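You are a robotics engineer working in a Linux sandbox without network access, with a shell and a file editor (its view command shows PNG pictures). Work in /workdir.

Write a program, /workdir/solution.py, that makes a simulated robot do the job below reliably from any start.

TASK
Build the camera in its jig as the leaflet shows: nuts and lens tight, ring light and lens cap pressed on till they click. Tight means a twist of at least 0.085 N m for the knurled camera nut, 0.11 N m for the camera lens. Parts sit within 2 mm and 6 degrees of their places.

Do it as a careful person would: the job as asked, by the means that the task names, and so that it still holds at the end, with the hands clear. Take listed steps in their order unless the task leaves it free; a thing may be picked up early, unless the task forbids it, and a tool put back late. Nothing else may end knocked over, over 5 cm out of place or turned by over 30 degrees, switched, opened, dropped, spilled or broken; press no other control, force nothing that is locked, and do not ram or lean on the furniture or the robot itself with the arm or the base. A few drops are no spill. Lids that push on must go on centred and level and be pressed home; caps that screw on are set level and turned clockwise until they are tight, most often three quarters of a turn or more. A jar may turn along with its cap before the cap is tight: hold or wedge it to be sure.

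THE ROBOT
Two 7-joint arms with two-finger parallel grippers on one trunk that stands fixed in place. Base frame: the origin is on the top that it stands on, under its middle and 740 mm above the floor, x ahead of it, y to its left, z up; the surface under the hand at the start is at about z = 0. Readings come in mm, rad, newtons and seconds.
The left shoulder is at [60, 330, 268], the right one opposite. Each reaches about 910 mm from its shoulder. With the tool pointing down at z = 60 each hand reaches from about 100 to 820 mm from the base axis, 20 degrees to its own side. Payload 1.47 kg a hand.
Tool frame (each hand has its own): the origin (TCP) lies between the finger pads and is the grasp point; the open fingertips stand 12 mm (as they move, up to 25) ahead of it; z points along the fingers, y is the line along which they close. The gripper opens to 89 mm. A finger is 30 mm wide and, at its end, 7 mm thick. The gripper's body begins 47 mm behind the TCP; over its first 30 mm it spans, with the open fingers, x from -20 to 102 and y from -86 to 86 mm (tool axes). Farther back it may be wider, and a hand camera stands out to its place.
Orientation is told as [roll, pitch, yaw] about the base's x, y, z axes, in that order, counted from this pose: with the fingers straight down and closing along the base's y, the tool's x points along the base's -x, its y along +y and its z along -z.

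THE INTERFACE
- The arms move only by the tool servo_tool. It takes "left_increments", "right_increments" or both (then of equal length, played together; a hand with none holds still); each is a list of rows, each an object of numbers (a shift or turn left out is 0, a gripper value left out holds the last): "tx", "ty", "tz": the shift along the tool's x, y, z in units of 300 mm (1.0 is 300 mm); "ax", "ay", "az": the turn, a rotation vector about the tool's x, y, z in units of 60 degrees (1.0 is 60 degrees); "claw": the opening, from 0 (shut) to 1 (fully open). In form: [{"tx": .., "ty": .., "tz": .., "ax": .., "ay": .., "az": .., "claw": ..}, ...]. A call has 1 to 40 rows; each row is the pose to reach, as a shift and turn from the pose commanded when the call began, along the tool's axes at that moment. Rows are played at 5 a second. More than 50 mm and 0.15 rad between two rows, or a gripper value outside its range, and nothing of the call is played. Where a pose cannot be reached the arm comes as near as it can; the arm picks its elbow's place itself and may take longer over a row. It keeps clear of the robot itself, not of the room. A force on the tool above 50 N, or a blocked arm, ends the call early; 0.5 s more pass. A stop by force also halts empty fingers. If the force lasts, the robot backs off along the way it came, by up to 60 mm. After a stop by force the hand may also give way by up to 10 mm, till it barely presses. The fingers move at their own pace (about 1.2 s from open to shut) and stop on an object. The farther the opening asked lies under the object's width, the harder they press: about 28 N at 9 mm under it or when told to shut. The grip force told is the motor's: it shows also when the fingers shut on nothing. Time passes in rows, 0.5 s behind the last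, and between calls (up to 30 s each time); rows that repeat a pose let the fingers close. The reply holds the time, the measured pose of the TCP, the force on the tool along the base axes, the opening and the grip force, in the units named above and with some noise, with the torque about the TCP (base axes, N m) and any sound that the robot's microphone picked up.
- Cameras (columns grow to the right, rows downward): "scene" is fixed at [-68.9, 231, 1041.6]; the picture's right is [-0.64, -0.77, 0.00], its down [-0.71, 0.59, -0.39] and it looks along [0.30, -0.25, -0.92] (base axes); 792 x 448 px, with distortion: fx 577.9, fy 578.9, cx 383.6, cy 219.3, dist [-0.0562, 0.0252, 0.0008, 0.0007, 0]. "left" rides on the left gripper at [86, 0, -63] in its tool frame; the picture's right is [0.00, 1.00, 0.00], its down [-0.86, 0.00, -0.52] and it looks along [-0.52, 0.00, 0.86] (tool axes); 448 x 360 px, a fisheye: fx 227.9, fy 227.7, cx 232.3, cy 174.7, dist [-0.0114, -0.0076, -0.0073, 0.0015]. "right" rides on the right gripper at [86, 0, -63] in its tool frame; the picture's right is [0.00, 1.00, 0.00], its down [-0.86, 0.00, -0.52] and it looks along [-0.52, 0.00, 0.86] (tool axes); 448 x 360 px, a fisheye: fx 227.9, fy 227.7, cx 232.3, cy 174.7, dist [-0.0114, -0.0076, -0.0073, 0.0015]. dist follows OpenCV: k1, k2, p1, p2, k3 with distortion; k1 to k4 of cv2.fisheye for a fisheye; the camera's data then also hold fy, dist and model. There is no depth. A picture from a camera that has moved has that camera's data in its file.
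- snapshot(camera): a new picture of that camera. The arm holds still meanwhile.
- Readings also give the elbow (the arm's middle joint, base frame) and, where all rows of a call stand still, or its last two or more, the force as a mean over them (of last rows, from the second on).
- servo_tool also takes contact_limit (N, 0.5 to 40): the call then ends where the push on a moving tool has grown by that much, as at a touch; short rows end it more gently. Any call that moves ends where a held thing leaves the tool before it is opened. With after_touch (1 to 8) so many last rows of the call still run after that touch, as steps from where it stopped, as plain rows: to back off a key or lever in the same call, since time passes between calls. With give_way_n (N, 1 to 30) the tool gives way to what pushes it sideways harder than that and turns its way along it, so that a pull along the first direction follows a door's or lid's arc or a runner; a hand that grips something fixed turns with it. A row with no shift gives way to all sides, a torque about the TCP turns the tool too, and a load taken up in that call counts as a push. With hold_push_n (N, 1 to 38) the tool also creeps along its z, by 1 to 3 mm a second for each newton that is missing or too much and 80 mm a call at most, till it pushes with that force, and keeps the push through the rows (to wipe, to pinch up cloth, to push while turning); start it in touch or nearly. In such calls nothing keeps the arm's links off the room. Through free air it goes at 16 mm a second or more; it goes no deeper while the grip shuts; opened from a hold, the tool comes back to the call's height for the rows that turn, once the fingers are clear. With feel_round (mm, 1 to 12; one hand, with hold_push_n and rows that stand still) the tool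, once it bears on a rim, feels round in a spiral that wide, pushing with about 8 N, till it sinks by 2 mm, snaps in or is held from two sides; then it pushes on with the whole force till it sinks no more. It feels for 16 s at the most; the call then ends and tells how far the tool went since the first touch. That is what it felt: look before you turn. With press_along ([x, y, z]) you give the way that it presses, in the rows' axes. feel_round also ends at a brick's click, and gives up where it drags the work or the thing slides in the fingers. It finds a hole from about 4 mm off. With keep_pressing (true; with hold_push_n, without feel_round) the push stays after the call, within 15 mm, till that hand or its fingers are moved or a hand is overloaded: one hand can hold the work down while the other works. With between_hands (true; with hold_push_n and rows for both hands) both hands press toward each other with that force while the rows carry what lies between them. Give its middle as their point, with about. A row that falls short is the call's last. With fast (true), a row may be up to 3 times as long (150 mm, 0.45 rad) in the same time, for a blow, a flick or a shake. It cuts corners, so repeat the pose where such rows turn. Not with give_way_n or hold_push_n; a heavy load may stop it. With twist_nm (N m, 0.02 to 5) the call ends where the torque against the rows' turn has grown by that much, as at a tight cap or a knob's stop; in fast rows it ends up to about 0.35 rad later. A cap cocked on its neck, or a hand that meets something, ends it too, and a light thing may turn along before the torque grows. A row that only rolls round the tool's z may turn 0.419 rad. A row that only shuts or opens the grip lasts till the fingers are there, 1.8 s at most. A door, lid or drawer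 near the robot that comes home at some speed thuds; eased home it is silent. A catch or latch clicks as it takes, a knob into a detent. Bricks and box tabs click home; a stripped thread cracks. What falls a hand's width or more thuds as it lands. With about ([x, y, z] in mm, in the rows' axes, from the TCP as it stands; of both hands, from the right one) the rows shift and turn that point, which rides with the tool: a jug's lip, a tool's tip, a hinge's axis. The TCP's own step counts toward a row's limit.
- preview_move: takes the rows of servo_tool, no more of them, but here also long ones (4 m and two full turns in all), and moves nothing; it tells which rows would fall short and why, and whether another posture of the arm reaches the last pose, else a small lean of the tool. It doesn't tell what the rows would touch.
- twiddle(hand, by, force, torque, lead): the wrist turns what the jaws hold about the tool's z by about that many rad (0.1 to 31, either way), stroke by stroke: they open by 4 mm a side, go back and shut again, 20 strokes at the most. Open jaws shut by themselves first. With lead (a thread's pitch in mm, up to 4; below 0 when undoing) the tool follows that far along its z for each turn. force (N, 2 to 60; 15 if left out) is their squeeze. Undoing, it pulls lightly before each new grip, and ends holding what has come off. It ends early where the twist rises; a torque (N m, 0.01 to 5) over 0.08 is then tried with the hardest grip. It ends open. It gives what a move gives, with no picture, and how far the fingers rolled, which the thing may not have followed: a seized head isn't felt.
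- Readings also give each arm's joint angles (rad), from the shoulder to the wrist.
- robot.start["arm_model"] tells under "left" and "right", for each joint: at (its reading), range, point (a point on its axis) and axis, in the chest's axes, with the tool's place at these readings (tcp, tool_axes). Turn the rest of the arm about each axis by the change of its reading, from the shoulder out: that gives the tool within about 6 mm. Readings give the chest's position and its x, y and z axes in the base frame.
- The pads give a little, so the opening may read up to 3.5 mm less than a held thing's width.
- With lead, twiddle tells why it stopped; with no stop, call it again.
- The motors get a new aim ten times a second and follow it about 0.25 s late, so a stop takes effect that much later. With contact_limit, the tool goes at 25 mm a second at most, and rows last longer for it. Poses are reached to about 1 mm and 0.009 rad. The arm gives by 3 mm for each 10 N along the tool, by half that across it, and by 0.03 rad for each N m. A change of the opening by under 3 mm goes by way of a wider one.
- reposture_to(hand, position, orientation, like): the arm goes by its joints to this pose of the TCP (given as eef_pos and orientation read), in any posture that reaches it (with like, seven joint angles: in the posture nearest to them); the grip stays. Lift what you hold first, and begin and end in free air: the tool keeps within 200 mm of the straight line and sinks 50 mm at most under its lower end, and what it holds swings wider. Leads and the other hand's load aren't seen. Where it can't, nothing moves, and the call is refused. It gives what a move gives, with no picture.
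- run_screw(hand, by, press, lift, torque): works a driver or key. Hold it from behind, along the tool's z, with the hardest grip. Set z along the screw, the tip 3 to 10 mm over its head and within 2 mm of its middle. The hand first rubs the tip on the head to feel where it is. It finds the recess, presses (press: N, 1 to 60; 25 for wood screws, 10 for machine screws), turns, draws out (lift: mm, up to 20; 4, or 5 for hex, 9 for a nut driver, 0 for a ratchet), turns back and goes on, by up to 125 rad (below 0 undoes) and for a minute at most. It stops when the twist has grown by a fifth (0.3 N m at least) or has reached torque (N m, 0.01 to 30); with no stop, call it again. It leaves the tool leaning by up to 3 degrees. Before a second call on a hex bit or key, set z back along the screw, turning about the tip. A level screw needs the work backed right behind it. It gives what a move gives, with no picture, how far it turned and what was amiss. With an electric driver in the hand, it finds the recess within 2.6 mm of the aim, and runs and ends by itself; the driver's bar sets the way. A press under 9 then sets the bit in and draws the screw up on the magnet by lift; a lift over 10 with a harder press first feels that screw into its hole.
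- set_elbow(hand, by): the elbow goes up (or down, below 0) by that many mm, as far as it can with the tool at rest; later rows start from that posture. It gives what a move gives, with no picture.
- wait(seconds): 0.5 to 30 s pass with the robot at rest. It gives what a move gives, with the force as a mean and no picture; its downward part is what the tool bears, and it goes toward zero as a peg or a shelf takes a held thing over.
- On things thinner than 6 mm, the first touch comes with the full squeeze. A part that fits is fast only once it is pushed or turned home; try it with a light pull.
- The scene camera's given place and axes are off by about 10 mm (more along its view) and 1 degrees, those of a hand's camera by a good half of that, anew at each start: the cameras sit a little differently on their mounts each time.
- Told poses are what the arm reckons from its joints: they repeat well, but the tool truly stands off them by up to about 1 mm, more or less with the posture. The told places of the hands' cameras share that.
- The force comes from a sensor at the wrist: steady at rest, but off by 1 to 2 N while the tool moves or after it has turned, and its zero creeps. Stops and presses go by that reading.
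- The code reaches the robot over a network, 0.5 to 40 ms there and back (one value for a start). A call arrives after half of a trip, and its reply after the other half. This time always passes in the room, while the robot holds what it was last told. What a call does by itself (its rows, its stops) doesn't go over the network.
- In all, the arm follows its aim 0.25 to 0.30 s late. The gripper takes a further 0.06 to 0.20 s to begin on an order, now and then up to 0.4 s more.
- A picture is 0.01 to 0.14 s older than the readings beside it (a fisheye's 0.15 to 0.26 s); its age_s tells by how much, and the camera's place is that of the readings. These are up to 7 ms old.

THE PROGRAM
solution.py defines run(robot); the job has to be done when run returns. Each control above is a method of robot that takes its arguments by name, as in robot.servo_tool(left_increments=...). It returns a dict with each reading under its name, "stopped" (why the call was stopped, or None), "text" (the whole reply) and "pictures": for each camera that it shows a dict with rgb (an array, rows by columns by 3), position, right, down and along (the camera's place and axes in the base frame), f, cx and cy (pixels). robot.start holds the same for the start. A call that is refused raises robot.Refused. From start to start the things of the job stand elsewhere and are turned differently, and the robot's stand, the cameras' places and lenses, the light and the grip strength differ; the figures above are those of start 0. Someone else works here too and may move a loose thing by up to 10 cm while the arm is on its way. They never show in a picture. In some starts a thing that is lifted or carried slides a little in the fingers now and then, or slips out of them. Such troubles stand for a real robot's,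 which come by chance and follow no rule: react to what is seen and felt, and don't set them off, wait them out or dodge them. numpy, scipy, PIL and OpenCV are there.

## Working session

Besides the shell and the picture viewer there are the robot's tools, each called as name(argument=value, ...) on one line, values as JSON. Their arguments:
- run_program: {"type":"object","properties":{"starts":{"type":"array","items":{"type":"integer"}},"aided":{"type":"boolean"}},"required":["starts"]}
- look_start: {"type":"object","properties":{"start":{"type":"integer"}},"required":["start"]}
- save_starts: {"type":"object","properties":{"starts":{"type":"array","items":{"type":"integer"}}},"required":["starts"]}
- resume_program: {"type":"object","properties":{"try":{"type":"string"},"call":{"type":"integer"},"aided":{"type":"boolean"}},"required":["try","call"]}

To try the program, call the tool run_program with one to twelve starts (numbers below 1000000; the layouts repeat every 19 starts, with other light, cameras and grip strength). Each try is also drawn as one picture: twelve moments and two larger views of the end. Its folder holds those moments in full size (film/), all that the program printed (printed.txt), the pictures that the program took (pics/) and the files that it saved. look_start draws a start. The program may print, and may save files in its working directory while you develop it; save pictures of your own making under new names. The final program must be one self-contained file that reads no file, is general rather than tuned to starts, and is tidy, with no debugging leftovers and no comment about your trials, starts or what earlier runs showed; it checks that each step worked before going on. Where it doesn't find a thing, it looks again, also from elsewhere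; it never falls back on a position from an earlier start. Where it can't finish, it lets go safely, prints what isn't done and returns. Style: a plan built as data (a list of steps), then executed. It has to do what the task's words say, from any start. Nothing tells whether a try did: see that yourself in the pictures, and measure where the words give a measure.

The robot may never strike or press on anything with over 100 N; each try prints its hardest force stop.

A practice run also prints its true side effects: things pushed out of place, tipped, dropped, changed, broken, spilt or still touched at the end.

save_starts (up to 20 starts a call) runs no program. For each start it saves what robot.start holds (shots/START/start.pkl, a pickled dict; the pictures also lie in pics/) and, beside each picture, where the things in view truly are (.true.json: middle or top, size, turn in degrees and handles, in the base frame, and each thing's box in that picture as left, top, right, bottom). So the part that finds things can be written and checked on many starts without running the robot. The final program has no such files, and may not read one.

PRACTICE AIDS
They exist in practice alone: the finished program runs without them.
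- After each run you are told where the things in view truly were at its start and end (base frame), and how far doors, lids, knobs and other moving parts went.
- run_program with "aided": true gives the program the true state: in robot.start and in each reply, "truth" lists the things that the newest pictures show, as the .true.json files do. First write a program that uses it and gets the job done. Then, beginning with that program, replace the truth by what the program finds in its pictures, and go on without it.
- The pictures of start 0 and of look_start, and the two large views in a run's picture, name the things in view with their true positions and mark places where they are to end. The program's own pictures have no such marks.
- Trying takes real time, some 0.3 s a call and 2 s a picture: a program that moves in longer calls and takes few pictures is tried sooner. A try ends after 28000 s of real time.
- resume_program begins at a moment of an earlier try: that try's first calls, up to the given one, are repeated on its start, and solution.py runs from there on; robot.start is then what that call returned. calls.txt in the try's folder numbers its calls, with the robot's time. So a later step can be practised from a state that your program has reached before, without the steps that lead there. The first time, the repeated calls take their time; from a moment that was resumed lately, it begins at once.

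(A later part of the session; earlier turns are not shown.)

```bash
cd /workdir/dev/src; cat 10_head.py 20_shapes.py
```

```text
"""Builds the camera in its jig, part by part, in the order of the leaflet (see PLAN).

Lengths are in mm, angles in rad; a pose is a 4 x 4 matrix in the base frame.
"""
import itertools
import math
import re
from collections import namedtuple
from contextlib import suppress
from dataclasses import dataclass, replace
from functools import cached_property, lru_cache

import cv2
import numpy as np
from numpy.linalg import inv, norm
from scipy.spatial.transform import Rotation


class Setback(Exception):
    """A try did not work out; the step may be tried again."""


# ---------------------------------------------------------------- geometry

X, Y, Z = np.eye(3)
DOWN = np.diag([-1.0, 1.0, -1.0, 1.0])


def frame(position=(0, 0, 0), turn=(0, 0, 0)):
    pose = np.eye(4)
    pose[:3, :3] = Rotation.from_rotvec(turn).as_matrix()
    pose[:3, 3] = position
    return pose


def shift(x=0.0, y=0.0, z=0.0):
    return frame((x, y, z))


def spin(angle, axis=Z):
    return frame(turn=angle * axis)


def upright(position, yaw):
    """The tool's pose with the fingers straight down."""
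    return frame(position) @ spin(yaw) @ DOWN


def apply(pose, points):
    return np.asarray(points, float) @ pose[:3, :3].T + pose[:3, 3]


def turn_of(pose):
    return Rotation.from_matrix(pose[:3, :3]).as_rotvec()


def heading(pose):
    """The turn of a pose about the vertical, its lean left aside."""
    return math.atan2(pose[1, 0] - pose[0, 1], pose[0, 0] + pose[1, 1])


def lean(pose):
    return math.acos(np.clip(pose[2, 2], -1, 1))


def wrap(angle, period=2 * math.pi):
    return (angle + period / 2) % period - period / 2


def between(start, end, step, turn_step):
    """Evenly spaced poses on the straight way from start to end."""
    move, turn = end[:3, 3] - start[:3, 3], turn_of(end @ inv(start))
    count = max(1, math.ceil(max(norm(move) / step, norm(turn) / turn_step)))
    poses = []
    for share in np.arange(1, count + 1) / count:
        pose = frame(turn=share * turn) @ start
        pose[:3, 3] = start[:3, 3] + share * move
        poses.append(pose)
    return poses


# ---------------------------------------------------------------- shapes

# An upright box, rod or opening. 'tone' is the way its colour differs from what lies round it (None:
# any way); 'edges' names those that pictures show well: its outline along the 'top' rim, the 'foot'
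# and the 'sides', and the 'crease' of the top rim that faces the camera.
Solid = namedtuple('Solid', 'shape x y half bottom top tone edges')

OUTLINE, RIM = 'top foot sides', 'top crease'
BRIGHT, DARK, PAPER = (1, 1, 1), (-1, -1, -1), (1, 0.8, 0.5)
BRASS, ORANGE, RED = (0.7, 0.2, -1), (1, -0.4, -1), (0.6, -1, -1)
GREEN, BLUE = (-1, 0.2, -0.6), (-1, -0.6, 0.8)
BARE, TRAY_GREY = (1.03, 1.0, 0.98), (1.13, 1.05, 0.99)  # colours against that of the table
MIDDLE, STUDS, POSTS = (0, 0), ((19, -19), (-19, 19)), ((19, 19), (-19, -19))
STUD_TOP = 78.0
OPEN = 88.9  # the gap between the open fingers
PLAY = 8.0   # how much wider than a part they are set to go round it


def box(half_x, half_y, bottom, top, tone=None, edges='', at=MIDDLE):
    return Solid('box', *at, (half_x, half_y), bottom, top, tone, edges)


def rod(radius, bottom, top, tone=None, edges='', at=MIDDLE):
    return Solid('rod', *at, (radius, radius), bottom, top, tone, edges)


def hole(radius, top, tone=DARK, at=MIDDLE):
    return rod(radius, top, top, tone, 'top', at)


def moved(solids, x, y, z):
    return [s._replace(x=s.x + x, y=s.y + y, bottom=s.bottom + z, top=s.top + z) for s in solids]


def skin(solids, pitch):
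    """Points all over the faces of solids, at most pitch apart."""
    points = []
    for solid in (solid for solid in solids if solid.top > solid.bottom):
        spans = [(-half, half) for half in solid.half] + [(solid.bottom, solid.top)]
        axes = [np.linspace(low, high, 2 + int((high - low) / pitch)) for low, high in spans]
        for across in range(3):
            faces = [axis[[0, -1]] if k == across else axis for k, axis in enumerate(axes)]
            grid = np.stack(np.meshgrid(*faces), -1).reshape(-1, 3)
            if solid.shape == 'rod':
                grid[:, :2] /= np.maximum(norm(grid[:, :2], axis=1) / solid.half[0], 1)[:, None]
            points.append(grid + [solid.x, solid.y, 0])
    return np.vstack(points)


def fingertip(gap):
    """How far the fingertips stand ahead of the TCP: they swing on links 55 mm long."""
    return math.sqrt(55 ** 2 - (gap / 2 - 9) ** 2) - 30


def fingers(gap):
    """The fingers in the tool frame."""
    tip, inner = fingertip(gap), gap / 2
    return [box(half_x, half_y, tip - 40, tip - short, at=(0, side * (inner + out)))
            for half_x, half_y, short, out in ((15.6, 3.4, 0, 3.4), (11, 3, 6, 9.5)) for side in (1, -1)]


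def palm(gap):
    """The finger links, the gripper's body and the wrist in the tool frame."""
    tip, inner = fingertip(gap), gap / 2
    solids = [box(21, 50, -62, -47), box(38, 52, -150, -62), rod(43, -290, -150)]
    for side in (1, -1):
        solids += [box(15, 13, tip - 75, tip - 38, at=(0, side * (inner + 14))),
                   box(8, 12, tip - 85, tip - 50, at=(0, side * min(inner + 38, 74)))]
    return solids


HAND_CAMERA = [box(17, 16, -88, -47, at=(86, 0)), box(22, 8, -120, -75, at=(58, 0))]

# Where a part is gripped: its width there, the heights between which the pads can bear on it, the
# height that the fingertips best reach down to, how many ways round it can be gripped, and the
# height that the fingertips have to stay above.
Grip = namedtuple('Grip', 'width low high bite ways floor', defaults=(24, -99))


@dataclass(eq=False)
class Part:
    """A kind of thing; its frame lies in the middle of its underside."""
    name: str
    solids: list
    sides: int = 0       # how many times a turn it looks the same; 0 if it is round
    rings: list = ()     # how it looks from above: inner radius, outer radius, colour against the table's
    grip: Grip = None
    rolls: bool = False  # whether it can lie on its side

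    @property
    def height(self):
        return max(solid.top for solid in self.solids)

    @property
    def radius(self):
        return max(self.solids[0].half)

    @cached_property
    def points(self):
        return skin(self.solids, 0.7).astype(np.float32)

    @cached_property
    def outline(self):
        return skin(self.solids, 4.0)


@dataclass(eq=False)
class Thing:
    part: Part
    pose: np.ndarray

    @property
    def middle(self):
        return apply(self.pose, self.part.height / 2 * Z)

    @property
    def lying(self):
        return lean(self.pose) > 1


def board(tone):
    return [box(24, 24, 0, 1.6, tone, OUTLINE)] + [hole(2.5, 1.6, None, at) for at in STUDS]


ARM_FOOT = Part('arm', [rod(66, 0, 12), rod(50, 0, 300)])
MAST = Part('mast', [rod(48, 0, 45), box(35, 22, 45, 100, at=(25, 0)), rod(16, 0, 500)])
BACK = ([box(29.2, 29.2, 16, 27.4, DARK, 'top'), box(25.7, 25.7, 27, 31)]
        + [rod(3, 31, 35, BRIGHT, RIM, at) for at in POSTS]
        + [rod(4.5, 31, 35, BRASS, RIM, at) for at in STUDS]
        + [rod(1.9, 35, STUD_TOP, None, 'sides', at) for at in STUDS])
NEST = [box(54.2, 67.3, 0, 15.5, None, RIM), box(35.2, 35.2, 16, 22.5, BRASS, 'top')]
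JIG = Part('jig', NEST + BACK, 2, [(0, 22, (0.46, 0.42, 0.40)), (42, 52, (1.34, 1.2, 1.11))])
TRAY_PINS = [(-66, 43), (-66, -12), (-73.5, 7), (-73.5, 51)]
TRAY_LABEL = [(-103, y) for y in range(-24, 25, 8)]
TRAY = Part(
    'tray', [box(115, 92, 0, 5), box(115, 92, 9, 9, None, 'top'), box(5.5, 29, 5, 5, BRASS, 'top', (-103, 0))]
    + [box(1.5, 92, 5, 9, at=(x, 0)) for x in (113.5, -113.5)]
    + [box(115, 1.5, 5, 9, at=(0, y)) for y in (90.5, -90.5)]
    + [rod(2, 5, 11, at=at) for at in TRAY_PINS], 1)
RIB = Part('tray rib', [box(3, 17, 5, 15)])
RIB_PLACES = [shift(x, y) for x in (51, 75.5) for y in (43, -43)]  # a tray has some of them
LEAFLET = Part('leaflet', [box(148.5, 210, -4, 0, PAPER, OUTLINE, (148.5, 0))], 1)
LEAFLET_LEAN = shift(z=5) @ spin(-math.radians(60), Y)

POWER_BOARD = Part(
    'power board', board(BLUE) + [box(6, 6, 1.6, 7)]
    + [rod(4, 1.6, 11.3, PAPER, RIM, at) for at in ((15, 4), (-15, -4))], 2,
    [(0, 21, (0.56, 0.60, 0.80))], Grip(48, 0, 1.6, -2.2, 4))
SENSOR_BOARD = Part(
    'sensor board', board(GREEN) + [box(8, 9, 1.6, 4.4, PAPER, RIM)]
    + [box(2.5, 9, 1.6, 6.1, BRIGHT, 'top', (x, 0)) for x in (18.3, -18.3)], 2,
    [(10, 24, (0.72, 0.86, 0.66))], Grip(48, 0, 1.6, -2.5, 4))
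SPACER = Part(
    'spacer', [rod(5.9, 0, 16, DARK, OUTLINE), hole(3, 16)], 0,
    [(0, 4.5, (0.40, 0.38, 0.37))], Grip(12, 0, 16, 6), rolls=True)
SHELL = Part(
    'shell', [box(29, 29, 0, 34, BLUE, OUTLINE), box(26, 26, 34, 34, DARK, 'top')], 4,
    [(0, 18, (0.53, 0.53, 0.55)), (24, 33, (0.39, 0.45, 0.58))], Grip(58, 0, 34, 15, 4))
PLATE = Part(
    'front plate', [box(29, 29, 0, 5.8, None, RIM), rod(12.7, 5.8, 12.8), hole(10.9, 12.8, None)]
    + [hole(2.5, 5.8, DARK, at) for at in STUDS], 2,
    [(0, 5, (0.6, 0.55, 0.52)), (15, 26, (1.5, 1.35, 1.25))], Grip(25.4, 6, 13, 7.2, floor=7))
NUT = Part(
    'nut', [rod(7, 0, 14.8, BRASS, OUTLINE), hole(2.2, 14.8)], 0,
    [(0, 5.5, (1.3, 0.98, 0.48))], Grip(14, 0, 15, 5.5), rolls=True)
FILTER = Part(
    'infrared filter', [rod(9.9, 0, 12, RED, OUTLINE + ' crease'), hole(7.4, 12, (-1, 0, 0))], 0,
    [(6, 10, (0.85, 0.55, 0.52))], Grip(20, 0, 12, 6), rolls=True)
LENS = Part(
    'lens', [rod(16.5, 0, 25, DARK, OUTLINE), rod(12.6, 25, 49.5, DARK, 'top sides')], 0,
    [(0, 13, (0.35, 0.33, 0.31))], Grip(33, 0, 25, 16), rolls=True)
RING = Part(
    'ring light', [rod(27, 0, 12.3, BRIGHT, RIM), hole(24.8, 12.3), hole(16, 12.3, BRIGHT), hole(13.1, 12.3)], 0,
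    [(0, 11, (0.61, 0.58, 0.55)), (17, 24, (1.02, 0.86, 0.59))], Grip(54, 0, 12, 3))
CAP = Part(
    'lens cap', [rod(15.8, 0, 11.8, ORANGE, OUTLINE + ' crease')], 0,
    [(0, 12, (1.72, 0.79, 0.44))], Grip(32, 0, 12, 3))


# ---------------------------------------------------------------- the plan

# A step brings a part down at a place on the camera back, from the height at which its underside
# first meets the build ('entry') to the one at which it sits ('seat'); 'finish' makes it fast.
Step = namedtuple('Step', 'part at entry seat finish', defaults=(None,))
# A thread: the travel that it takes up, its pitch, the twist that counts as tight (N m), and the
# height on the part that the fingertips reach down to while they turn it.
Thread = namedtuple('Thread', 'travel pitch tight bite')
# A press fit: the gap between the fingertips that press it on till it clicks.
Click = namedtuple('Click', 'gap')

PLAN = [
    Step(POWER_BOARD, MIDDLE, STUD_TOP, 35.0),
    Step(SPACER, STUDS[0], STUD_TOP, 36.6),
    Step(SPACER, STUDS[1], STUD_TOP, 36.6),
    Step(SENSOR_BOARD, MIDDLE, STUD_TOP, 52.6),
    Step(SHELL, MIDDLE, STUD_TOP, 28.0),
    Step(PLATE, MIDDLE, STUD_TOP, 62.0),
    Step(NUT, STUDS[0], STUD_TOP, 68.0, Thread(4.5, 0.7, 0.085, 10.0)),
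    Step(NUT, STUDS[1], STUD_TOP, 68.0, Thread(4.5, 0.7, 0.085, 10.0)),
    Step(FILTER, MIDDLE, 75.0, 71.0),
    Step(LENS, MIDDLE, 83.0, 68.0, Thread(2.3, 0.8, 0.11, 18.5)),
    Step(RING, MIDDLE, 118.0, 94.0, Click(36.0)),
    Step(CAP, MIDDLE, 118.0, 110.0, Click(10.0)),
]
```

```bash
cd /workdir/dev/src; cat 30_vision.py 35_find.py
```

```text
# ---------------------------------------------------------------- measuring in pictures

CAMERA_PLACE = np.array([86.0, 0.0, -63.0])
CAMERA_AXES = np.array([[0.0, 1.0, 0.0], [-0.8557, 0.0, -0.5174], [-0.5174, 0.0, 0.8557]])


class View:
    """A picture from a hand's camera, with the tool's pose and the finger gap at that moment."""

    def __init__(self, picture, tool, gap, mount):
        self.image = picture['rgb'].astype(np.float32)
        self.centre = np.array([picture['cx'], picture['cy']])
        self.focal = np.array([picture['f'], picture['fy']])
        self.warp = np.r_[np.asarray(picture['dist'])[3::-1], 1.0]
        self.tool, self.gap = tool, gap
        self.remount(mount)

    def remount(self, mount):
        """Corrects the camera's seat on the hand by a shift and a turn."""
        self.mount = mount
        self.eye = apply(self.tool, CAMERA_PLACE + mount[:3])
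        self.axes = frame(turn=mount[3:])[:3, :3] @ CAMERA_AXES @ self.tool[:3, :3].T

    def project(self, points):
        local = (points - self.eye) @ self.axes.T
        off = norm(local[..., :2], axis=-1) + 1e-9
        angle = np.arctan2(off, local[..., 2])
        scale = angle * np.polyval(self.warp, np.minimum(angle, 1.3) ** 2) / off
        return self.centre + self.focal * local[..., :2] * scale[..., None]

    def sample(self, pixels):
        pixels = pixels.astype(np.float32)
        return cv2.remap(self.image, pixels[..., 0], pixels[..., 1], cv2.INTER_CUBIC)

    def sees(self, points, others=()):
        """Which points lie in the picture, hidden neither by the hand nor by other things."""
        pixels = self.project(points)
        size = np.array(self.image.shape[1::-1])
        seen = ((pixels > 3) & (pixels < size - 4)).all(-1) & (norm(pixels - size / 2, axis=-1) < 0.49 * size[0])
        hand = fingers(self.gap) + palm(self.gap), self.tool
        for solids, pose in [hand] + [(thing.part.solids, thing.pose) for thing in others]:
            back = inv(pose)
            seen[seen] = ~hidden(apply(back, points[seen]), apply(back, self.eye), solids)
        return seen


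def hidden(points, eye, solids, slack=0.25):
    """Which points have one of the solids between them and the eye."""
    blocked = np.zeros(len(points), bool)
    ray = eye - points
    ray = np.where(np.abs(ray) < 1e-9, 1e-9, ray)
    for solid in solids:
        if solid.top == solid.bottom:
            continue
        origin = points - [solid.x, solid.y, (solid.bottom + solid.top) / 2]
        half = np.array([*solid.half, (solid.top - solid.bottom) / 2]) - slack
        first, second = (-half - origin) / ray, (half - origin) / ray
        enter = np.maximum(np.minimum(first, second).max(1), 0)
        leave = np.minimum(np.maximum(first, second).min(1), 1)
        if solid.shape == 'rod':
            flat = (ray[:, :2] ** 2).sum(1)
            middle = -(origin[:, :2] * ray[:, :2]).sum(1) / flat
            chord = np.sqrt(np.maximum(middle ** 2 - ((origin[:, :2] ** 2).sum(1) - half[0] ** 2) / flat, 0))
            enter, leave = np.maximum(enter, middle - chord), np.minimum(leave, middle + chord)
        blocked |= leave > enter
    return blocked


def perimeter(solid, pitch):
    """Points round a solid at height 0, with their outward normals."""
    if solid.shape == 'rod':
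        count = int(np.clip(2 * math.pi * solid.half[0] / pitch, 20, 72))
        angle = np.arange(count) * 2 * math.pi / count
        normals = np.c_[np.cos(angle), np.sin(angle), 0 * angle]
        return normals * solid.half[0] + [solid.x, solid.y, 0], normals
    points, normals = [], []
    half = np.array([*solid.half, 0])
    for normal in (X, Y, -X, -Y):
        along = np.cross(Z, normal)
        length = np.abs(along) @ half
        steps = np.linspace(0.8 - length, length - 0.8, int(np.clip(length / pitch, 2, 50)))
        points.append(normal * half + steps[:, None] * along)
        normals.append(np.tile(normal, (len(steps), 1)))
    return np.vstack(points) + [solid.x, solid.y, 0], np.vstack(normals)


def edge_points(solids, eye):
    """The edges that show from the eye, as rows of: point, direction, way inward, tone."""
    rows = []

    def add(points, *columns, where=slice(None)):
        rows.append(np.hstack([np.broadcast_to(c, points.shape) for c in (points, *columns)])[where])

    for solid in (solid for solid in solids if solid.edges):
        points, normals = perimeter(solid, 1.2)
        along = np.cross(Z, normals)
        facing = (((eye - points) * normals).sum(1) > 0) & (solid.top > solid.bottom)
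        above, below = eye[2] > solid.top, eye[2] < solid.bottom
        tone = np.zeros(3) if solid.tone is None else np.array(solid.tone) / norm(solid.tone)
        if 'top' in solid.edges:
            add(points + solid.top * Z, along, -normals if above else -Z, tone, where=facing != above)
        if 'crease' in solid.edges:
            add(points + solid.top * Z, along, -normals, 0 * tone, where=facing & above)
        if 'foot' in solid.edges:
            add(points + solid.bottom * Z, along, -normals if below else Z, tone, where=facing != below)
        axis, radius = np.array([solid.x, solid.y, 0]), solid.half[0]
        away = (eye - axis)[:2]
        if 'sides' in solid.edges and solid.shape == 'rod' and norm(away) > 1.3 * radius + 0.1 * abs(eye[2]):
            heights = np.arange(solid.bottom + 0.7, solid.top - 0.5, 1.4)
            for side in (1, -1):
                angle = math.atan2(away[1], away[0]) + side * math.acos(radius / norm(away))
                normal = np.array([math.cos(angle), math.sin(angle), 0])
                add(axis + radius * normal + heights[:, None] * Z, Z, -normal, tone)
    rows = np.vstack(rows)
    return rows[~hidden(rows[:, :3], eye, solids)]


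Marks = namedtuple('Marks', 'points normals pixels weights')


def shown_edges(view, solids, pose, others=()):
    """The model's edge points in sight, with their tones, pixels and outward normals in the picture."""
    rows = edge_points(solids, apply(inv(pose), view.eye))
    points, directions, inward, tones = np.hsplit(rows[view.sees(apply(pose, rows[:, :3]), others)], 4)
    pixels = view.project(apply(pose, points))
    along = view.project(apply(pose, points + 0.1 * directions)) - pixels
    normals = along[:, ::-1] * [1, -1] / (norm(along, axis=1)[:, None] + 1e-12)
    normals[((view.project(apply(pose, points + 0.1 * inward)) - pixels) * normals).sum(1) > 0] *= -1
    return points, tones, pixels, normals


def contrast(slope, tones):
    """How strongly colour steps (points x samples x 3) speak for edges of these tones."""
    return np.where(tones.any(1)[:, None], (slope * tones[:, None]).sum(2), norm(slope, axis=2))


def search(views, solids, poses, reach, step):
    """Tries the poses, shifted by up to reach along x, y and z; gives the best one and its score."""
    axes = [np.arange(-(r // step), r // step + 1) * step for r in reach]
    offsets = np.stack(np.meshgrid(*axes), -1).reshape(-1, 3).astype(np.float32)
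    totals, counts = np.zeros((len(poses), len(offsets))), np.zeros((len(poses), 1))
    for view in views:
        blur = max(0.7, 0.55 * step * view.focal[0] / norm(view.eye - poses[0][:3, 3]))
        soft = cv2.GaussianBlur(view.image, (0, 0), blur)
        slopes = [cv2.Sobel(soft, cv2.CV_32F, *order) * (-0.31 * blur) for order in ((1, 0), (0, 1))]
        for index, pose in enumerate(poses):
            edges = shown_edges(view, solids, pose)
            points, tones, _, normals = (column[::1 + len(edges[0]) // 130] for column in edges)
            if len(points):
                pixels = view.project(apply(pose, points)[:, None] + offsets).astype(np.float32)
                slope = sum(cv2.remap(slopes[k], pixels, None, cv2.INTER_LINEAR) * normals[:, k, None, None]
                            for k in (0, 1))
                totals[index] += np.tanh(contrast(slope, tones) / 30).sum(0)
                counts[index] += len(points)
    scores = totals / np.maximum(counts, 15)
    index, best = np.unravel_index(scores.argmax(), scores.shape)
    return frame(offsets[best]) @ poses[index], float(scores[index, best])


def find_edges(view, solids, pose, span, others):
    """For each edge point of the model, the best edge in the picture within span pixels across it."""
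    points, tones, pixels, normals = shown_edges(view, solids, pose, others)
    if not len(points):
        return Marks(points, normals, pixels, np.zeros(0))
    along = normals[:, ::-1] * [1, -1]
    offsets = np.arange(-span - 1, span + 1.01, 0.25)
    line = pixels[:, None] + offsets[:, None] * normals[:, None]
    profile = sum(view.sample(line + aside * along[:, None]) for aside in (-0.8, 0, 0.8)) / 3
    signal, offsets = contrast(profile[:, :-6] - profile[:, 6:], tones), offsets[4:-4]
    before, here, after = signal[:, :-2], signal[:, 1:-1], signal[:, 2:]
    peaks = np.maximum(here, 0) * (here >= before) * (here > after)
    best = np.arange(len(points)), (np.sqrt(peaks) * np.exp(-(offsets / span) ** 2)).argmax(1)
    bend = np.minimum(before[best] - 2 * here[best] + after[best], -1e-6)
    found = offsets[best[1]] + 0.125 * np.clip((before[best] - after[best]) / bend, -1, 1)
    return Marks(points, normals, pixels + found[:, None] * normals, np.clip((peaks[best] - 4) / 16, 0, 1))


def align(views, solids, pose, doubt, spans=(5, 3, 2, 2), others=()):
    """Fits a model's edges to the views; gives its pose and the share of its edges that match.

    doubt: how far the pose may be off, as shifts along and turns about its own axes; six more
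    numbers let the camera's mount, which the views share, be fitted as well.
    """
    doubt = np.array(doubt, float)
    mount, state = views[0].mount, np.zeros(len(doubt))

    def pose_at(state):
        change = state * doubt
        if len(change) > 6:
            for view in views:
                view.remount(mount + change[6:])
        return pose @ frame(change[:3], change[3:6])

    def misses(state):
        trial = pose_at(state)
        return np.concatenate([((view.project(apply(trial, m.points)) - m.pixels) * m.normals).sum(1)
                               for view, m in zip(views, marks)])

    for span in spans:
        trial = pose_at(state)
        marks = [find_edges(view, solids, trial, span, others) for view in views]
        weights = np.concatenate([m.weights for m in marks])
        if len(weights) < 8:
            return trial, 0.0
        miss = misses(state)
        slopes = np.array([(misses(state + 1e-3 * unit) - miss) / 1e-3 for unit in np.eye(len(state))]).T
        step = 0 * state
        for scale in np.maximum(span * 0.6 ** np.arange(8), 0.4):
            trust = 2 * weights / (1 + ((miss + slopes @ step) / scale) ** 2) ** 2
            step = -np.linalg.solve(slopes.T @ (slopes * trust[:, None]) + np.eye(len(state)),
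                                    slopes.T @ (trust * miss) + state)
        state = state + step
    return pose_at(state), float(np.mean(weights * (np.abs(misses(state)) < 0.7)))


# ---------------------------------------------------------------- finding things

FIELD = np.array([[-20.0, 650.0], [-660.0, 660.0]])  # the stretch of table that is mapped, in x and y


class Overhead:
    """The table as seen from straight above, pieced together from views; bare table has the colour 1."""
    CELL = 2.0

    def __init__(self, views, others):
        x, y = (np.arange(low, high, self.CELL) for low, high in FIELD)
        self.places = np.stack(np.meshgrid(x, y, 10.0, indexing='ij'), -1)[:, :, 0]
        coarse = self.places[::2, ::2]
        total, cover = 1e-4, 1e-4
        for view in views:
            seen = view.sees(coarse.reshape(-1, 3), others).reshape(coarse.shape[:2])
            weight = cv2.erode(seen * (400 / norm(coarse - view.eye, axis=2)) ** 8, None)
            weight = cv2.resize(weight, (len(y), len(x)))[..., None]
            table = np.median(view.image[20:230:3, 90:360:3], axis=(0, 1))
            total, cover = total + weight * view.sample(view.project(self.places)) / table, cover + weight
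        self.colour = np.maximum(total / cover, 0.05).astype(np.float32)

    def mean(self, inner, outer):
        """For each place, the logarithm of the mean colour in a ring round it."""
        steps = np.arange(-(outer // self.CELL), outer // self.CELL + 1) * self.CELL
        distance = np.hypot(*np.meshgrid(steps, steps))
        ring = ((distance >= inner) & (distance <= outer)).astype(np.float32)
        return np.log(cv2.filter2D(self.colour, -1, ring / ring.sum()))

    def spots(self, part):
        """The middles of the patches that look like the part, each with how unlike it is; the likeliest first."""
        rings = [*part.rings, (1.25 * part.radius + 4, 1.25 * part.radius + 10, BARE)]
        seen = np.stack([self.mean(inner, outer) for inner, outer, _ in rings], 2)
        wanted = np.log([colour for _, _, colour in rings])
        pattern = wanted - wanted.mean(0)
        pattern -= 0.6 * pattern.mean(1, keepdims=True)
        strength = (seen * pattern).sum((2, 3)) / (wanted * pattern).sum()
        size = 2 * int(0.7 * part.radius / self.CELL) + 1
        peaks = (strength == cv2.dilate(strength, np.ones((size, size)))) & (strength > 0.4)
        ratio = seen[peaks] - wanted
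        unlike = np.hypot(ratio.std(2) / 0.06, ratio.mean(2) / 0.22).mean(1)
        return [(self.places[peaks][k] * [1, 1, 0], unlike[k]) for k in np.argsort(unlike) if unlike[k] < 2.8]

    def oddities(self):
        """The places that are too colourful or too bright for bare table."""
        ratio = self.mean(0, 3) - np.log(BARE)
        return self.places[(ratio.std(2) > 0.15) | (ratio.mean(2) > 0.33)]

    def bare(self, places):
        """Whether each of the places looks like the bare floor of a tray."""
        cells = np.clip(np.rint((places[:, :2] - FIELD[:, 0]) / self.CELL), 0, np.subtract(self.colour.shape[:2], 1))
        ratio = np.log(self.colour[tuple(cells.astype(int).T)] / TRAY_GREY)
        return (ratio.std(1) < 0.05) & (ratio.mean(1) > -0.2)


def nearest_views(views, place, others, count):
    seeing = [view for view in views if view.sees(np.array([place + 15 * Z]), others)[0]]
    return sorted(seeing, key=lambda view: norm(view.eye - place))[:count]


def turns(period, radius, step):
    count = math.ceil(period * radius / (2 * step))
    return [spin(period * k / count) for k in range(count)]


def locate(views, part, place, others=()):
    """The pose of a thing that stands or lies near the place, and how well it matches."""
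    step = float(np.clip(part.radius / 9, 2, 8))
    reach, rise = 4 * step, 8 if part.grip else 0

    def fit(stances):
        poses = [frame(place + rise * Z) @ stance for stance in stances]
        pose, _ = search(views, part.solids, poses, (reach, reach, rise), step)
        return refine(views, part, pose, step, others)

    pose, match = fit(turns(2 * math.pi / part.sides, part.radius, step) if part.sides else [np.eye(4)])
    if part.rolls and match < 0.6:
        on_its_side = shift(z=part.radius) @ spin(math.pi / 2, Y) @ shift(z=-part.height / 2)
        lying = fit([turn @ on_its_side for turn in turns(2 * math.pi, max(part.height / 2, 2 * step), step)])
        if lying[1] > match + 0.15:
            return lying
    return pose, match


def refine(views, part, pose, slack, others=()):
    """Improves a pose that is right to within slack. A broad part may lean on something."""
    lying, turn = lean(pose) > 1, slack / part.radius
    middle = frame(apply(pose, part.height / 2 * Z))

    def fit(start, changes, tilt):
        poses = [middle @ change @ inv(middle) @ start for change in changes]
        best, _ = search(views, part.solids, poses, (slack, slack, slack if part.grip else 0), slack / 2)
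        doubt = [2, 2, 2 if part.grip else 1e-3, tilt, tilt, 0.05 if part.sides else 1e-4]
        return align(views, part.solids, best, doubt, (3, 2, 2), others)

    swings = [spin(angle) for angle in ((-turn, 0, turn) if part.sides or lying else (0,))]
    if lying:
        return fit(pose, swings, 0.1)
    level = fit(frame(pose[:3, 3]) @ spin(heading(pose)), swings, 1e-4)
    if not part.grip or part.radius < 15:
        return level
    tilts = [frame(turn=(x, y, 0)) for x, y in itertools.product((-0.24, -0.12, 0, 0.12, 0.24), repeat=2)]
    leaning = fit(level[0], tilts, 0.1)
    return leaning if lean(leaning[0]) > 0.045 and leaning[1] > level[1] + 0.04 else level


def sweep(views, part, stance, place, reach, others):
    """The pose of a large thing that faces the robot somewhere about the place, and how well it matches."""
    views = sorted(views, key=lambda view: norm(view.eye - place))[:6]
    yaw = 0.0
    for step, swings in ((8.0, np.arange(-6, 7) * 0.07), (2.0, np.arange(-2, 3) * 0.02)):
        poses = [frame(place) @ spin(yaw + swing) @ stance for swing in swings]
        pose, _ = search(views, part.solids, poses, (*reach, 0), step)
        place, yaw, reach = (pose @ inv(stance))[:3, 3], heading(pose), (step, step)
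    return align(views, part.solids, pose, [2, 2, 1e-3, 1e-4, 1e-4, 0.02], (3, 2, 2), others)
```

```bash
cd /workdir/dev/src; cat 36_bench.py 40_hand.py
```

```text
# ---------------------------------------------------------------- what stands on the table

class Bench:
    """The things on the table, as far as they have been seen."""

    def __init__(self, shoulders):
        self.robot = [Thing(ARM_FOOT, shift(x, y)) for x, y, _ in shoulders] + [Thing(MAST, np.eye(4))]
        self.jig = None      # with all that has been built in it
        self.loose = []
        self.clutter = np.zeros((0, 3))  # points on what is of no known kind
        self.duds = []       # places where a part was thought to be, but was not

    @property
    def things(self):
        return self.robot + [self.jig] + self.loose

    def besides(self, thing):
        return [other for other in self.things if other is not thing]

    def taken(self, part, place):
        """Whether something known leaves no room for such a part at this place."""
        for thing in self.things:
            x, y, _ = np.abs(apply(spin(-heading(thing.pose)), place - thing.pose[:3, 3]))
            if thing.part is LEAFLET:
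                near = place[0] > thing.pose[0, 3] + 10 and y < 210
            elif thing is self.jig:
                near = max(x, y) < 38
            elif thing.part is RIB:
                near = part.radius < 20 and x < 5 and y < 19
            else:
                near = thing.part is not TRAY and norm((place - thing.middle)[:2]) < thing.part.radius + part.radius / 2
            if near:
                return True
        return False

    def find(self, views, overhead, part):
        """Looks for one more part of this kind. The marks in a tray and duds are believed last."""
        decoys = self.duds + [apply(tray.pose, (*at, 0)) for tray in self.loose if tray.part is TRAY
                              for at in TRAY_PINS + TRAY_LABEL]
        spots = [(unlike + 1.5 * any(norm((place - decoy)[:2]) < 7 for decoy in decoys), place)
                 for place, unlike in overhead.spots(part)[:40] if not self.taken(part, place)]
        best, best_score = None, 0.2
        for unlike, place in sorted(spots, key=lambda spot: spot[0])[:6]:
            near = nearest_views(views, place, self.things, 4)
            if near and best_score < min(0.5, 0.85 - 0.15 * unlike):
                pose, match = locate(near, part, place, self.things)
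                thing = Thing(part, pose)
                score = match - 0.15 * unlike - 0.1 * thing.lying
                if score > best_score and not self.taken(part, thing.middle):
                    best, best_score = thing, score
        if best:
            self.loose.append(best)

    def find_furniture(self, views):
        """Starts the chart afresh, with the leaflet behind the jig and the trays beside it."""
        self.loose = []
        for part, stance, offset, reach in ((LEAFLET, LEAFLET_LEAN, 190 * X, (110, 170)),
                                            (TRAY, np.eye(4), 220 * Y, (100, 80)),
                                            (TRAY, np.eye(4), -220 * Y, (100, 80))):
            pose, match = sweep(views, part, stance, self.jig.pose[:3, 3] + offset, reach, self.things)
            if match > 0.25:
                self.loose.append(Thing(part, pose))

    def chart(self, views, parts):
        """Finds all things afresh; of these parts, the large before the small."""
        self.find_furniture(views)
        overhead = Overhead(views, self.robot + [thing for thing in self.loose if thing.part is LEAFLET])
        for rib in [tray.pose @ place for tray in self.loose if tray.part is TRAY for place in RIB_PLACES]:
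            if sum(overhead.bare(apply(rib, [(x, y, 0) for x in (-3, -1, 1, 3)])).all() for y in range(-12, 13, 4)) < 2:
                self.loose.append(Thing(RIB, rib))
        for part in sorted(parts, key=lambda part: -part.radius):
            self.find(views, overhead, part)
        odd = overhead.oddities()
        for thing in self.loose:
            if thing.part.grip:
                odd = odd[norm((odd - thing.middle)[:, :2], axis=1) > 1.5 * thing.part.radius + thing.part.height / 2]
        self.clutter = odd + 5 * Z


@lru_cache
def hand_points(gap, tip_gap):
    """Points on the fingers, set to gap but reaching as deep as at tip_gap, and on the rest of the hand."""
    deeper = (fingertip(tip_gap) - fingertip(gap)) * Z
    return skin(fingers(gap), 2.5) + deeper, skin(palm(gap) + HAND_CAMERA, 9.0)


class Relief:
    """How high things stand over each square millimetre of the table."""
    SIZE = (FIELD[:, 1] - FIELD[:, 0]).astype(int)

    def __init__(self, bench, without=None):
        self.known = np.zeros(self.SIZE, np.float32)
        for thing in bench.besides(without):
            points = apply(thing.pose, thing.part.points)
            # Higher up, the robot keeps clear of itself.
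            heights = np.minimum(points[:, 2], 105) if thing in bench.robot else points[:, 2]
            np.maximum.at(self.known, self.cells(points), heights.astype(np.float32))
        self.all = self.known.copy()
        cells = self.cells(bench.clutter)
        self.all[cells] = np.maximum(self.all[cells], bench.clutter[:, 2])
        self.grown = {}

    def cells(self, points):
        return tuple(np.clip(np.rint(points[:, :2] - FIELD[:, 0]).astype(int), 0, self.SIZE - 1).T)

    def clearance(self, points, margin):
        """How far the points stand above all that lies within the margin of them."""
        if margin not in self.grown:
            disc = cv2.getStructuringElement(cv2.MORPH_ELLIPSE, (2 * margin + 1,) * 2)
            self.grown[margin] = cv2.dilate(self.all if margin > 1 else self.known, disc)
        return float((points[:, 2] - self.grown[margin][self.cells(points)]).min())

    def headroom(self, tool, load, room, floor=0):
        """How far the tool has to be raised for the hand and its load to have this room, and to be over the floor."""
        if load:
            points = [*hand_points(load.part.grip.width, load.part.grip.width), apply(load.pose, load.part.outline)]
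        else:
            points = [*hand_points(OPEN, 30), hand_points(50, 30)[0], hand_points(10, 30)[0]]
        points = apply(tool, np.vstack(points))
        return max(room - self.clearance(points, 12), floor - points[:, 2].min())

    def grounded(self, thing):
        """The thing's pose with its height put right by what it rests on."""
        points = apply(thing.pose, thing.part.outline * [0.9, 0.9, 1])
        air = float((points[:, 2] - self.known[self.cells(points)]).min())
        return shift(z=-air) @ thing.pose if abs(air) < 6 else thing.pose

    def crowding(self, tool, width):
        """What it costs to bring the hand down to the pose, open for this width: the less room, the more."""
        tips, body = (apply(tool, points) for points in hand_points(width + PLAY, width))
        for margin, cost in ((6, 0.0), (3, 0.4), (1, 1.2)):
            if self.clearance(tips, margin) > 1 and self.clearance(body, 12 if margin == 6 else 6) > 4:
                return cost
        return math.inf

    def free_spots(self, radius):
        """Places, 25 mm apart, with level ground or tray floor all round."""
        rough = (cv2.morphologyEx(self.all, cv2.MORPH_GRADIENT, np.ones((3, 3))) > 1) | (self.all > 7)
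        room = cv2.distanceTransform((~rough).astype(np.uint8), cv2.DIST_L2, 5)
        cells = np.argwhere(room[::25, ::25] > radius) * 25
        return np.c_[cells + FIELD[:, 0], self.all[tuple(cells.T)]]


# ---------------------------------------------------------------- the arms

PARKED = (0.9, 400.0, 340.0)  # where an idle hand waits: bearing to its own side, distance, height
PARKED_JOINTS = [-0.9, -0.2, 0.0, 1.8, 0.0, 1.5, 0.0]


class Link:
    """The robot, with the newest readings that it gave and the clicks that it has heard."""

    def __init__(self, robot):
        self.robot, self.readings, self.clicks = robot, robot.start, 0

    def call(self, control, **arguments):
        try:
            reply = getattr(self.robot, control)(**arguments)
        except self.robot.Refused as refusal:
            raise Setback(f'{control} was refused: {refusal}') from refusal
        if 'left_eef_pos' in reply:
            self.readings = reply
        self.clicks += bool(re.search(r'heard:.*(snap|click)', reply['text']))
        return reply


class Hand:
    def __init__(self, link, side):
        self.link, self.side = link, side
        self.sign = 1 if side == 'left' else -1
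        self.shoulder = np.array(link.readings['chest position']) + link.robot.start['arm_model'][side]['point'][0]
        self.aim = self.pose      # the pose last commanded, which rows count from
        self.mount = np.zeros(6)  # how its camera sits off the nominal place
        self.jig = None           # the jig's pose as this arm measures it
        self.load = None          # the thing that it holds, posed in the tool frame

    def reading(self, name):
        return np.array(self.link.readings[f'{self.side}_{name}'], float)

    @property
    def pose(self):
        pose = frame(self.reading('eef_pos'))
        pose[:3, :3] = Rotation.from_euler('xyz', self.reading('orientation')).as_matrix()
        return pose @ DOWN

    @property
    def gap(self):
        return float(self.reading('finger_gap'))

    def holds(self, part):
        return -4 < self.gap - part.grip.width < 2 and self.reading('grasp_force') > 5

    def look(self):
        picture = self.link.call('snapshot', camera=self.side)['pictures'][self.side]
        return View(picture, self.pose, self.gap, self.mount)

    def polar(self, pose):
        """A pose as the joints see it: bearing and distance from the shoulder, height, wrist winding, lean."""
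        level = pose @ DOWN
        yaw = heading(level)
        x, y, _ = pose[:3, 3] - self.shoulder
        bearing = math.atan2(y, x)
        return np.array([bearing, math.hypot(x, y), pose[2, 3], (yaw - bearing) % (2 * math.pi),
                         *turn_of(level @ spin(-yaw))[:2]])

    def from_polar(self, bearing, distance, height, winding=math.pi, tilt_x=0.0, tilt_y=0.0):
        place = self.shoulder[:2] + distance * np.array([math.cos(bearing), math.sin(bearing)])
        return frame((*place, height), (tilt_x, tilt_y, 0)) @ spin(bearing + winding) @ DOWN

    def over(self, place, gap):
        """The pose with the wrist unwound and the fingertips, set to this gap, at the place."""
        bearing, distance, height = self.polar(frame(place))[:3]
        return self.from_polar(bearing, distance, height + fingertip(gap))

    def strain(self, pose):
        """How awkward a pose is for the arm; infinite where it is plainly out of reach."""
        wrist = apply(pose, -247 * Z)
        near = min(norm((wrist - self.shoulder * [1, side, 1])[:2]) for side in (1, -1))
        far, winding = norm(wrist - self.shoulder), abs(self.polar(pose)[3] - math.pi)
        if near < 185 or far > 700 or norm(wrist[:2]) < 90 or winding > 2.6:
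            return math.inf
        cramp = max(0, 260 - near) / 60 + max(0, 180 - norm(wrist[:2])) / 60 + max(0, far - 450) / 400
        return lean(pose @ DOWN) + (winding / 2.4) ** 3 + cramp

    def arc(self, start, end):
        """Poses on a sweep round the shoulder that keeps the wrist within its range."""
        first, last = self.polar(start), self.polar(end)
        change = last - first
        length = norm(change[:3] * [max(first[1], last[1]), 1, 1])
        turn = abs(change[0] + change[3]) + norm(change[4:])
        count = max(1, math.ceil(max(length / 32, turn / 0.135)))
        return [self.from_polar(*(first + change * k / count)) for k in range(1, count + 1)]

    def route(self, start, end, relief, load):
        """Up, round the shoulder and down again; on a long way high enough for a part in an unknown place."""
        room, floor = (25, 62) if norm((end - start)[:2, 3]) > 70 else (8, 0)
        level = max(pose[2, 3] + relief.headroom(pose, load, room, floor) for pose in [start] + self.arc(start, end))
        up, over = (shift(z=max(0, level - pose[2, 3])) @ pose for pose in (start, end))
        return between(start, up, 22, 0.13) + [up] + self.arc(up, over) + [over] + between(over, end, 22, 0.13)

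    def rows(self, poses, gap=None):
        rows = []
        for pose in poses:
            step = inv(self.aim) @ pose
            values = [*(step[:3, 3] / 300), *(turn_of(step) / math.radians(60))]
            row = dict(zip(('tx', 'ty', 'tz', 'ax', 'ay', 'az'), map(float, values)))
            if gap is not None:
                row['claw'] = float(np.clip(gap / OPEN, 0, 1))
            rows.append(row)
        return {f'{self.side}_increments': rows}

    def reaches(self, *ways):
        """Whether the arm can go along these lists of poses, one after the other."""
        stride = math.ceil(sum(map(len, ways)) / (40 - len(ways)))
        poses = [pose for way in ways for pose in way[::-stride][::-1]]
        try:
            return 'fall short' not in self.link.call('preview_move', **self.rows(poses))['text']
        except Setback:
            return False

    def play(self, poses, gap=None, **options):
        """Goes through the poses; gives why it was stopped, if it was."""
        for first in range(0, len(poses), 40):
            batch = poses[first:first + 40]
            reply = self.link.call('servo_tool', **self.rows(batch, gap), **options)
            short = 'out of reach' in reply['text']
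            self.aim = self.pose if short or reply['stopped'] or 'hold_push_n' in options else batch[-1]
            if short:
                raise Setback(f'the {self.side} arm fell short')
            if reply['stopped']:
                return reply['stopped']
        return None

    def follow(self, poses, gap=None):
        """Goes through the poses in free air."""
        stopped = self.play([*poses, poses[-1]], gap)
        error = inv(self.aim) @ self.pose
        if norm(error[:3, 3]) > 2.5 or norm(turn_of(error)) > 0.02:
            self.aim = self.pose
        if stopped:
            raise Setback(f'the {self.side} arm was stopped: {stopped}')

    def move(self, pose, step=22.0):
        self.follow(between(self.aim, pose, step, 0.13))

    def rise(self, height, step=15.0):
        self.move(shift(z=height) @ self.aim, step)

    def settle(self, pose, within=0.25):
        """Goes to the pose and nudges the tool till it reads so, the play in the joints notwithstanding."""
        self.move(pose, 8)
        for _ in range(6):
            move, turn = (pose - self.pose)[:3, 3], turn_of(pose @ inv(self.pose))
            if norm(move * [1, 1, 0.4]) < within and norm(turn) < 0.006:
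                break
            aim = frame(turn=0.6 * turn) @ self.aim
            aim[:3, 3] = self.aim[:3, 3] + 0.7 * move
            self.move(aim)

    def lower(self, height, limit, step):
        """Goes straight down to this height, or till it is resisted twice at the same spot."""
        start, stops = self.aim, [math.inf]
        while len(stops) < 7:
            end = shift(z=height - start[2, 3]) @ start
            if not self.play([*between(self.aim, end, step, 0.1), end], contact_limit=limit):
                break
            stops.append(self.pose[2, 3])
            if stops[-1] > stops[-2] - 0.7 or stops[-1] < height + 2:
                break
            self.rise(1.5)

    def push(self, force, **options):
        """Presses straight down with this force."""
        down = (self.aim[:3, :3].T @ -Z).tolist()
        self.play([self.aim] * 10, hold_push_n=force, press_along=down, **options)

    def set_gap(self, gap):
        self.play([self.aim] * 3, gap)

    def twiddle(self, angle, pitch, torque):
        """Screws on what lies between the fingers; gives how far they turned and whether the twist stopped them."""
        text = self.link.call('twiddle', hand=self.side, by=angle, force=18, torque=torque, lead=pitch)['text']
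        self.aim = self.pose
        rolled = re.search(r'rolled: *(-?[\d.]+)', text)
        return float(rolled[1]) if rolled else 0.0, 'twist at the wrist rose' in text

    def park(self, relief):
        """Takes the empty hand to its own side, high up, with the elbow up and the wrist unwound."""
        pose = self.from_polar(self.sign * PARKED[0], *PARKED[1:])
        if relief and norm((pose - self.aim)[:3, 3]) > 5:
            self.follow(self.route(self.aim, pose, relief, None))
        if norm((pose - self.aim)[:3, 3]) > 5 or np.abs(self.reading('joint angles')[[2, 4, 6]]).max() > 0.3:
            self.rise(max(0, PARKED[2] - self.aim[2, 3]), 25)
            self.link.call('reposture_to', hand=self.side, position=pose[:3, 3].tolist(),
                           orientation=[0.0, 0.0, heading(pose @ DOWN)], like=PARKED_JOINTS)
            self.aim = self.pose
```

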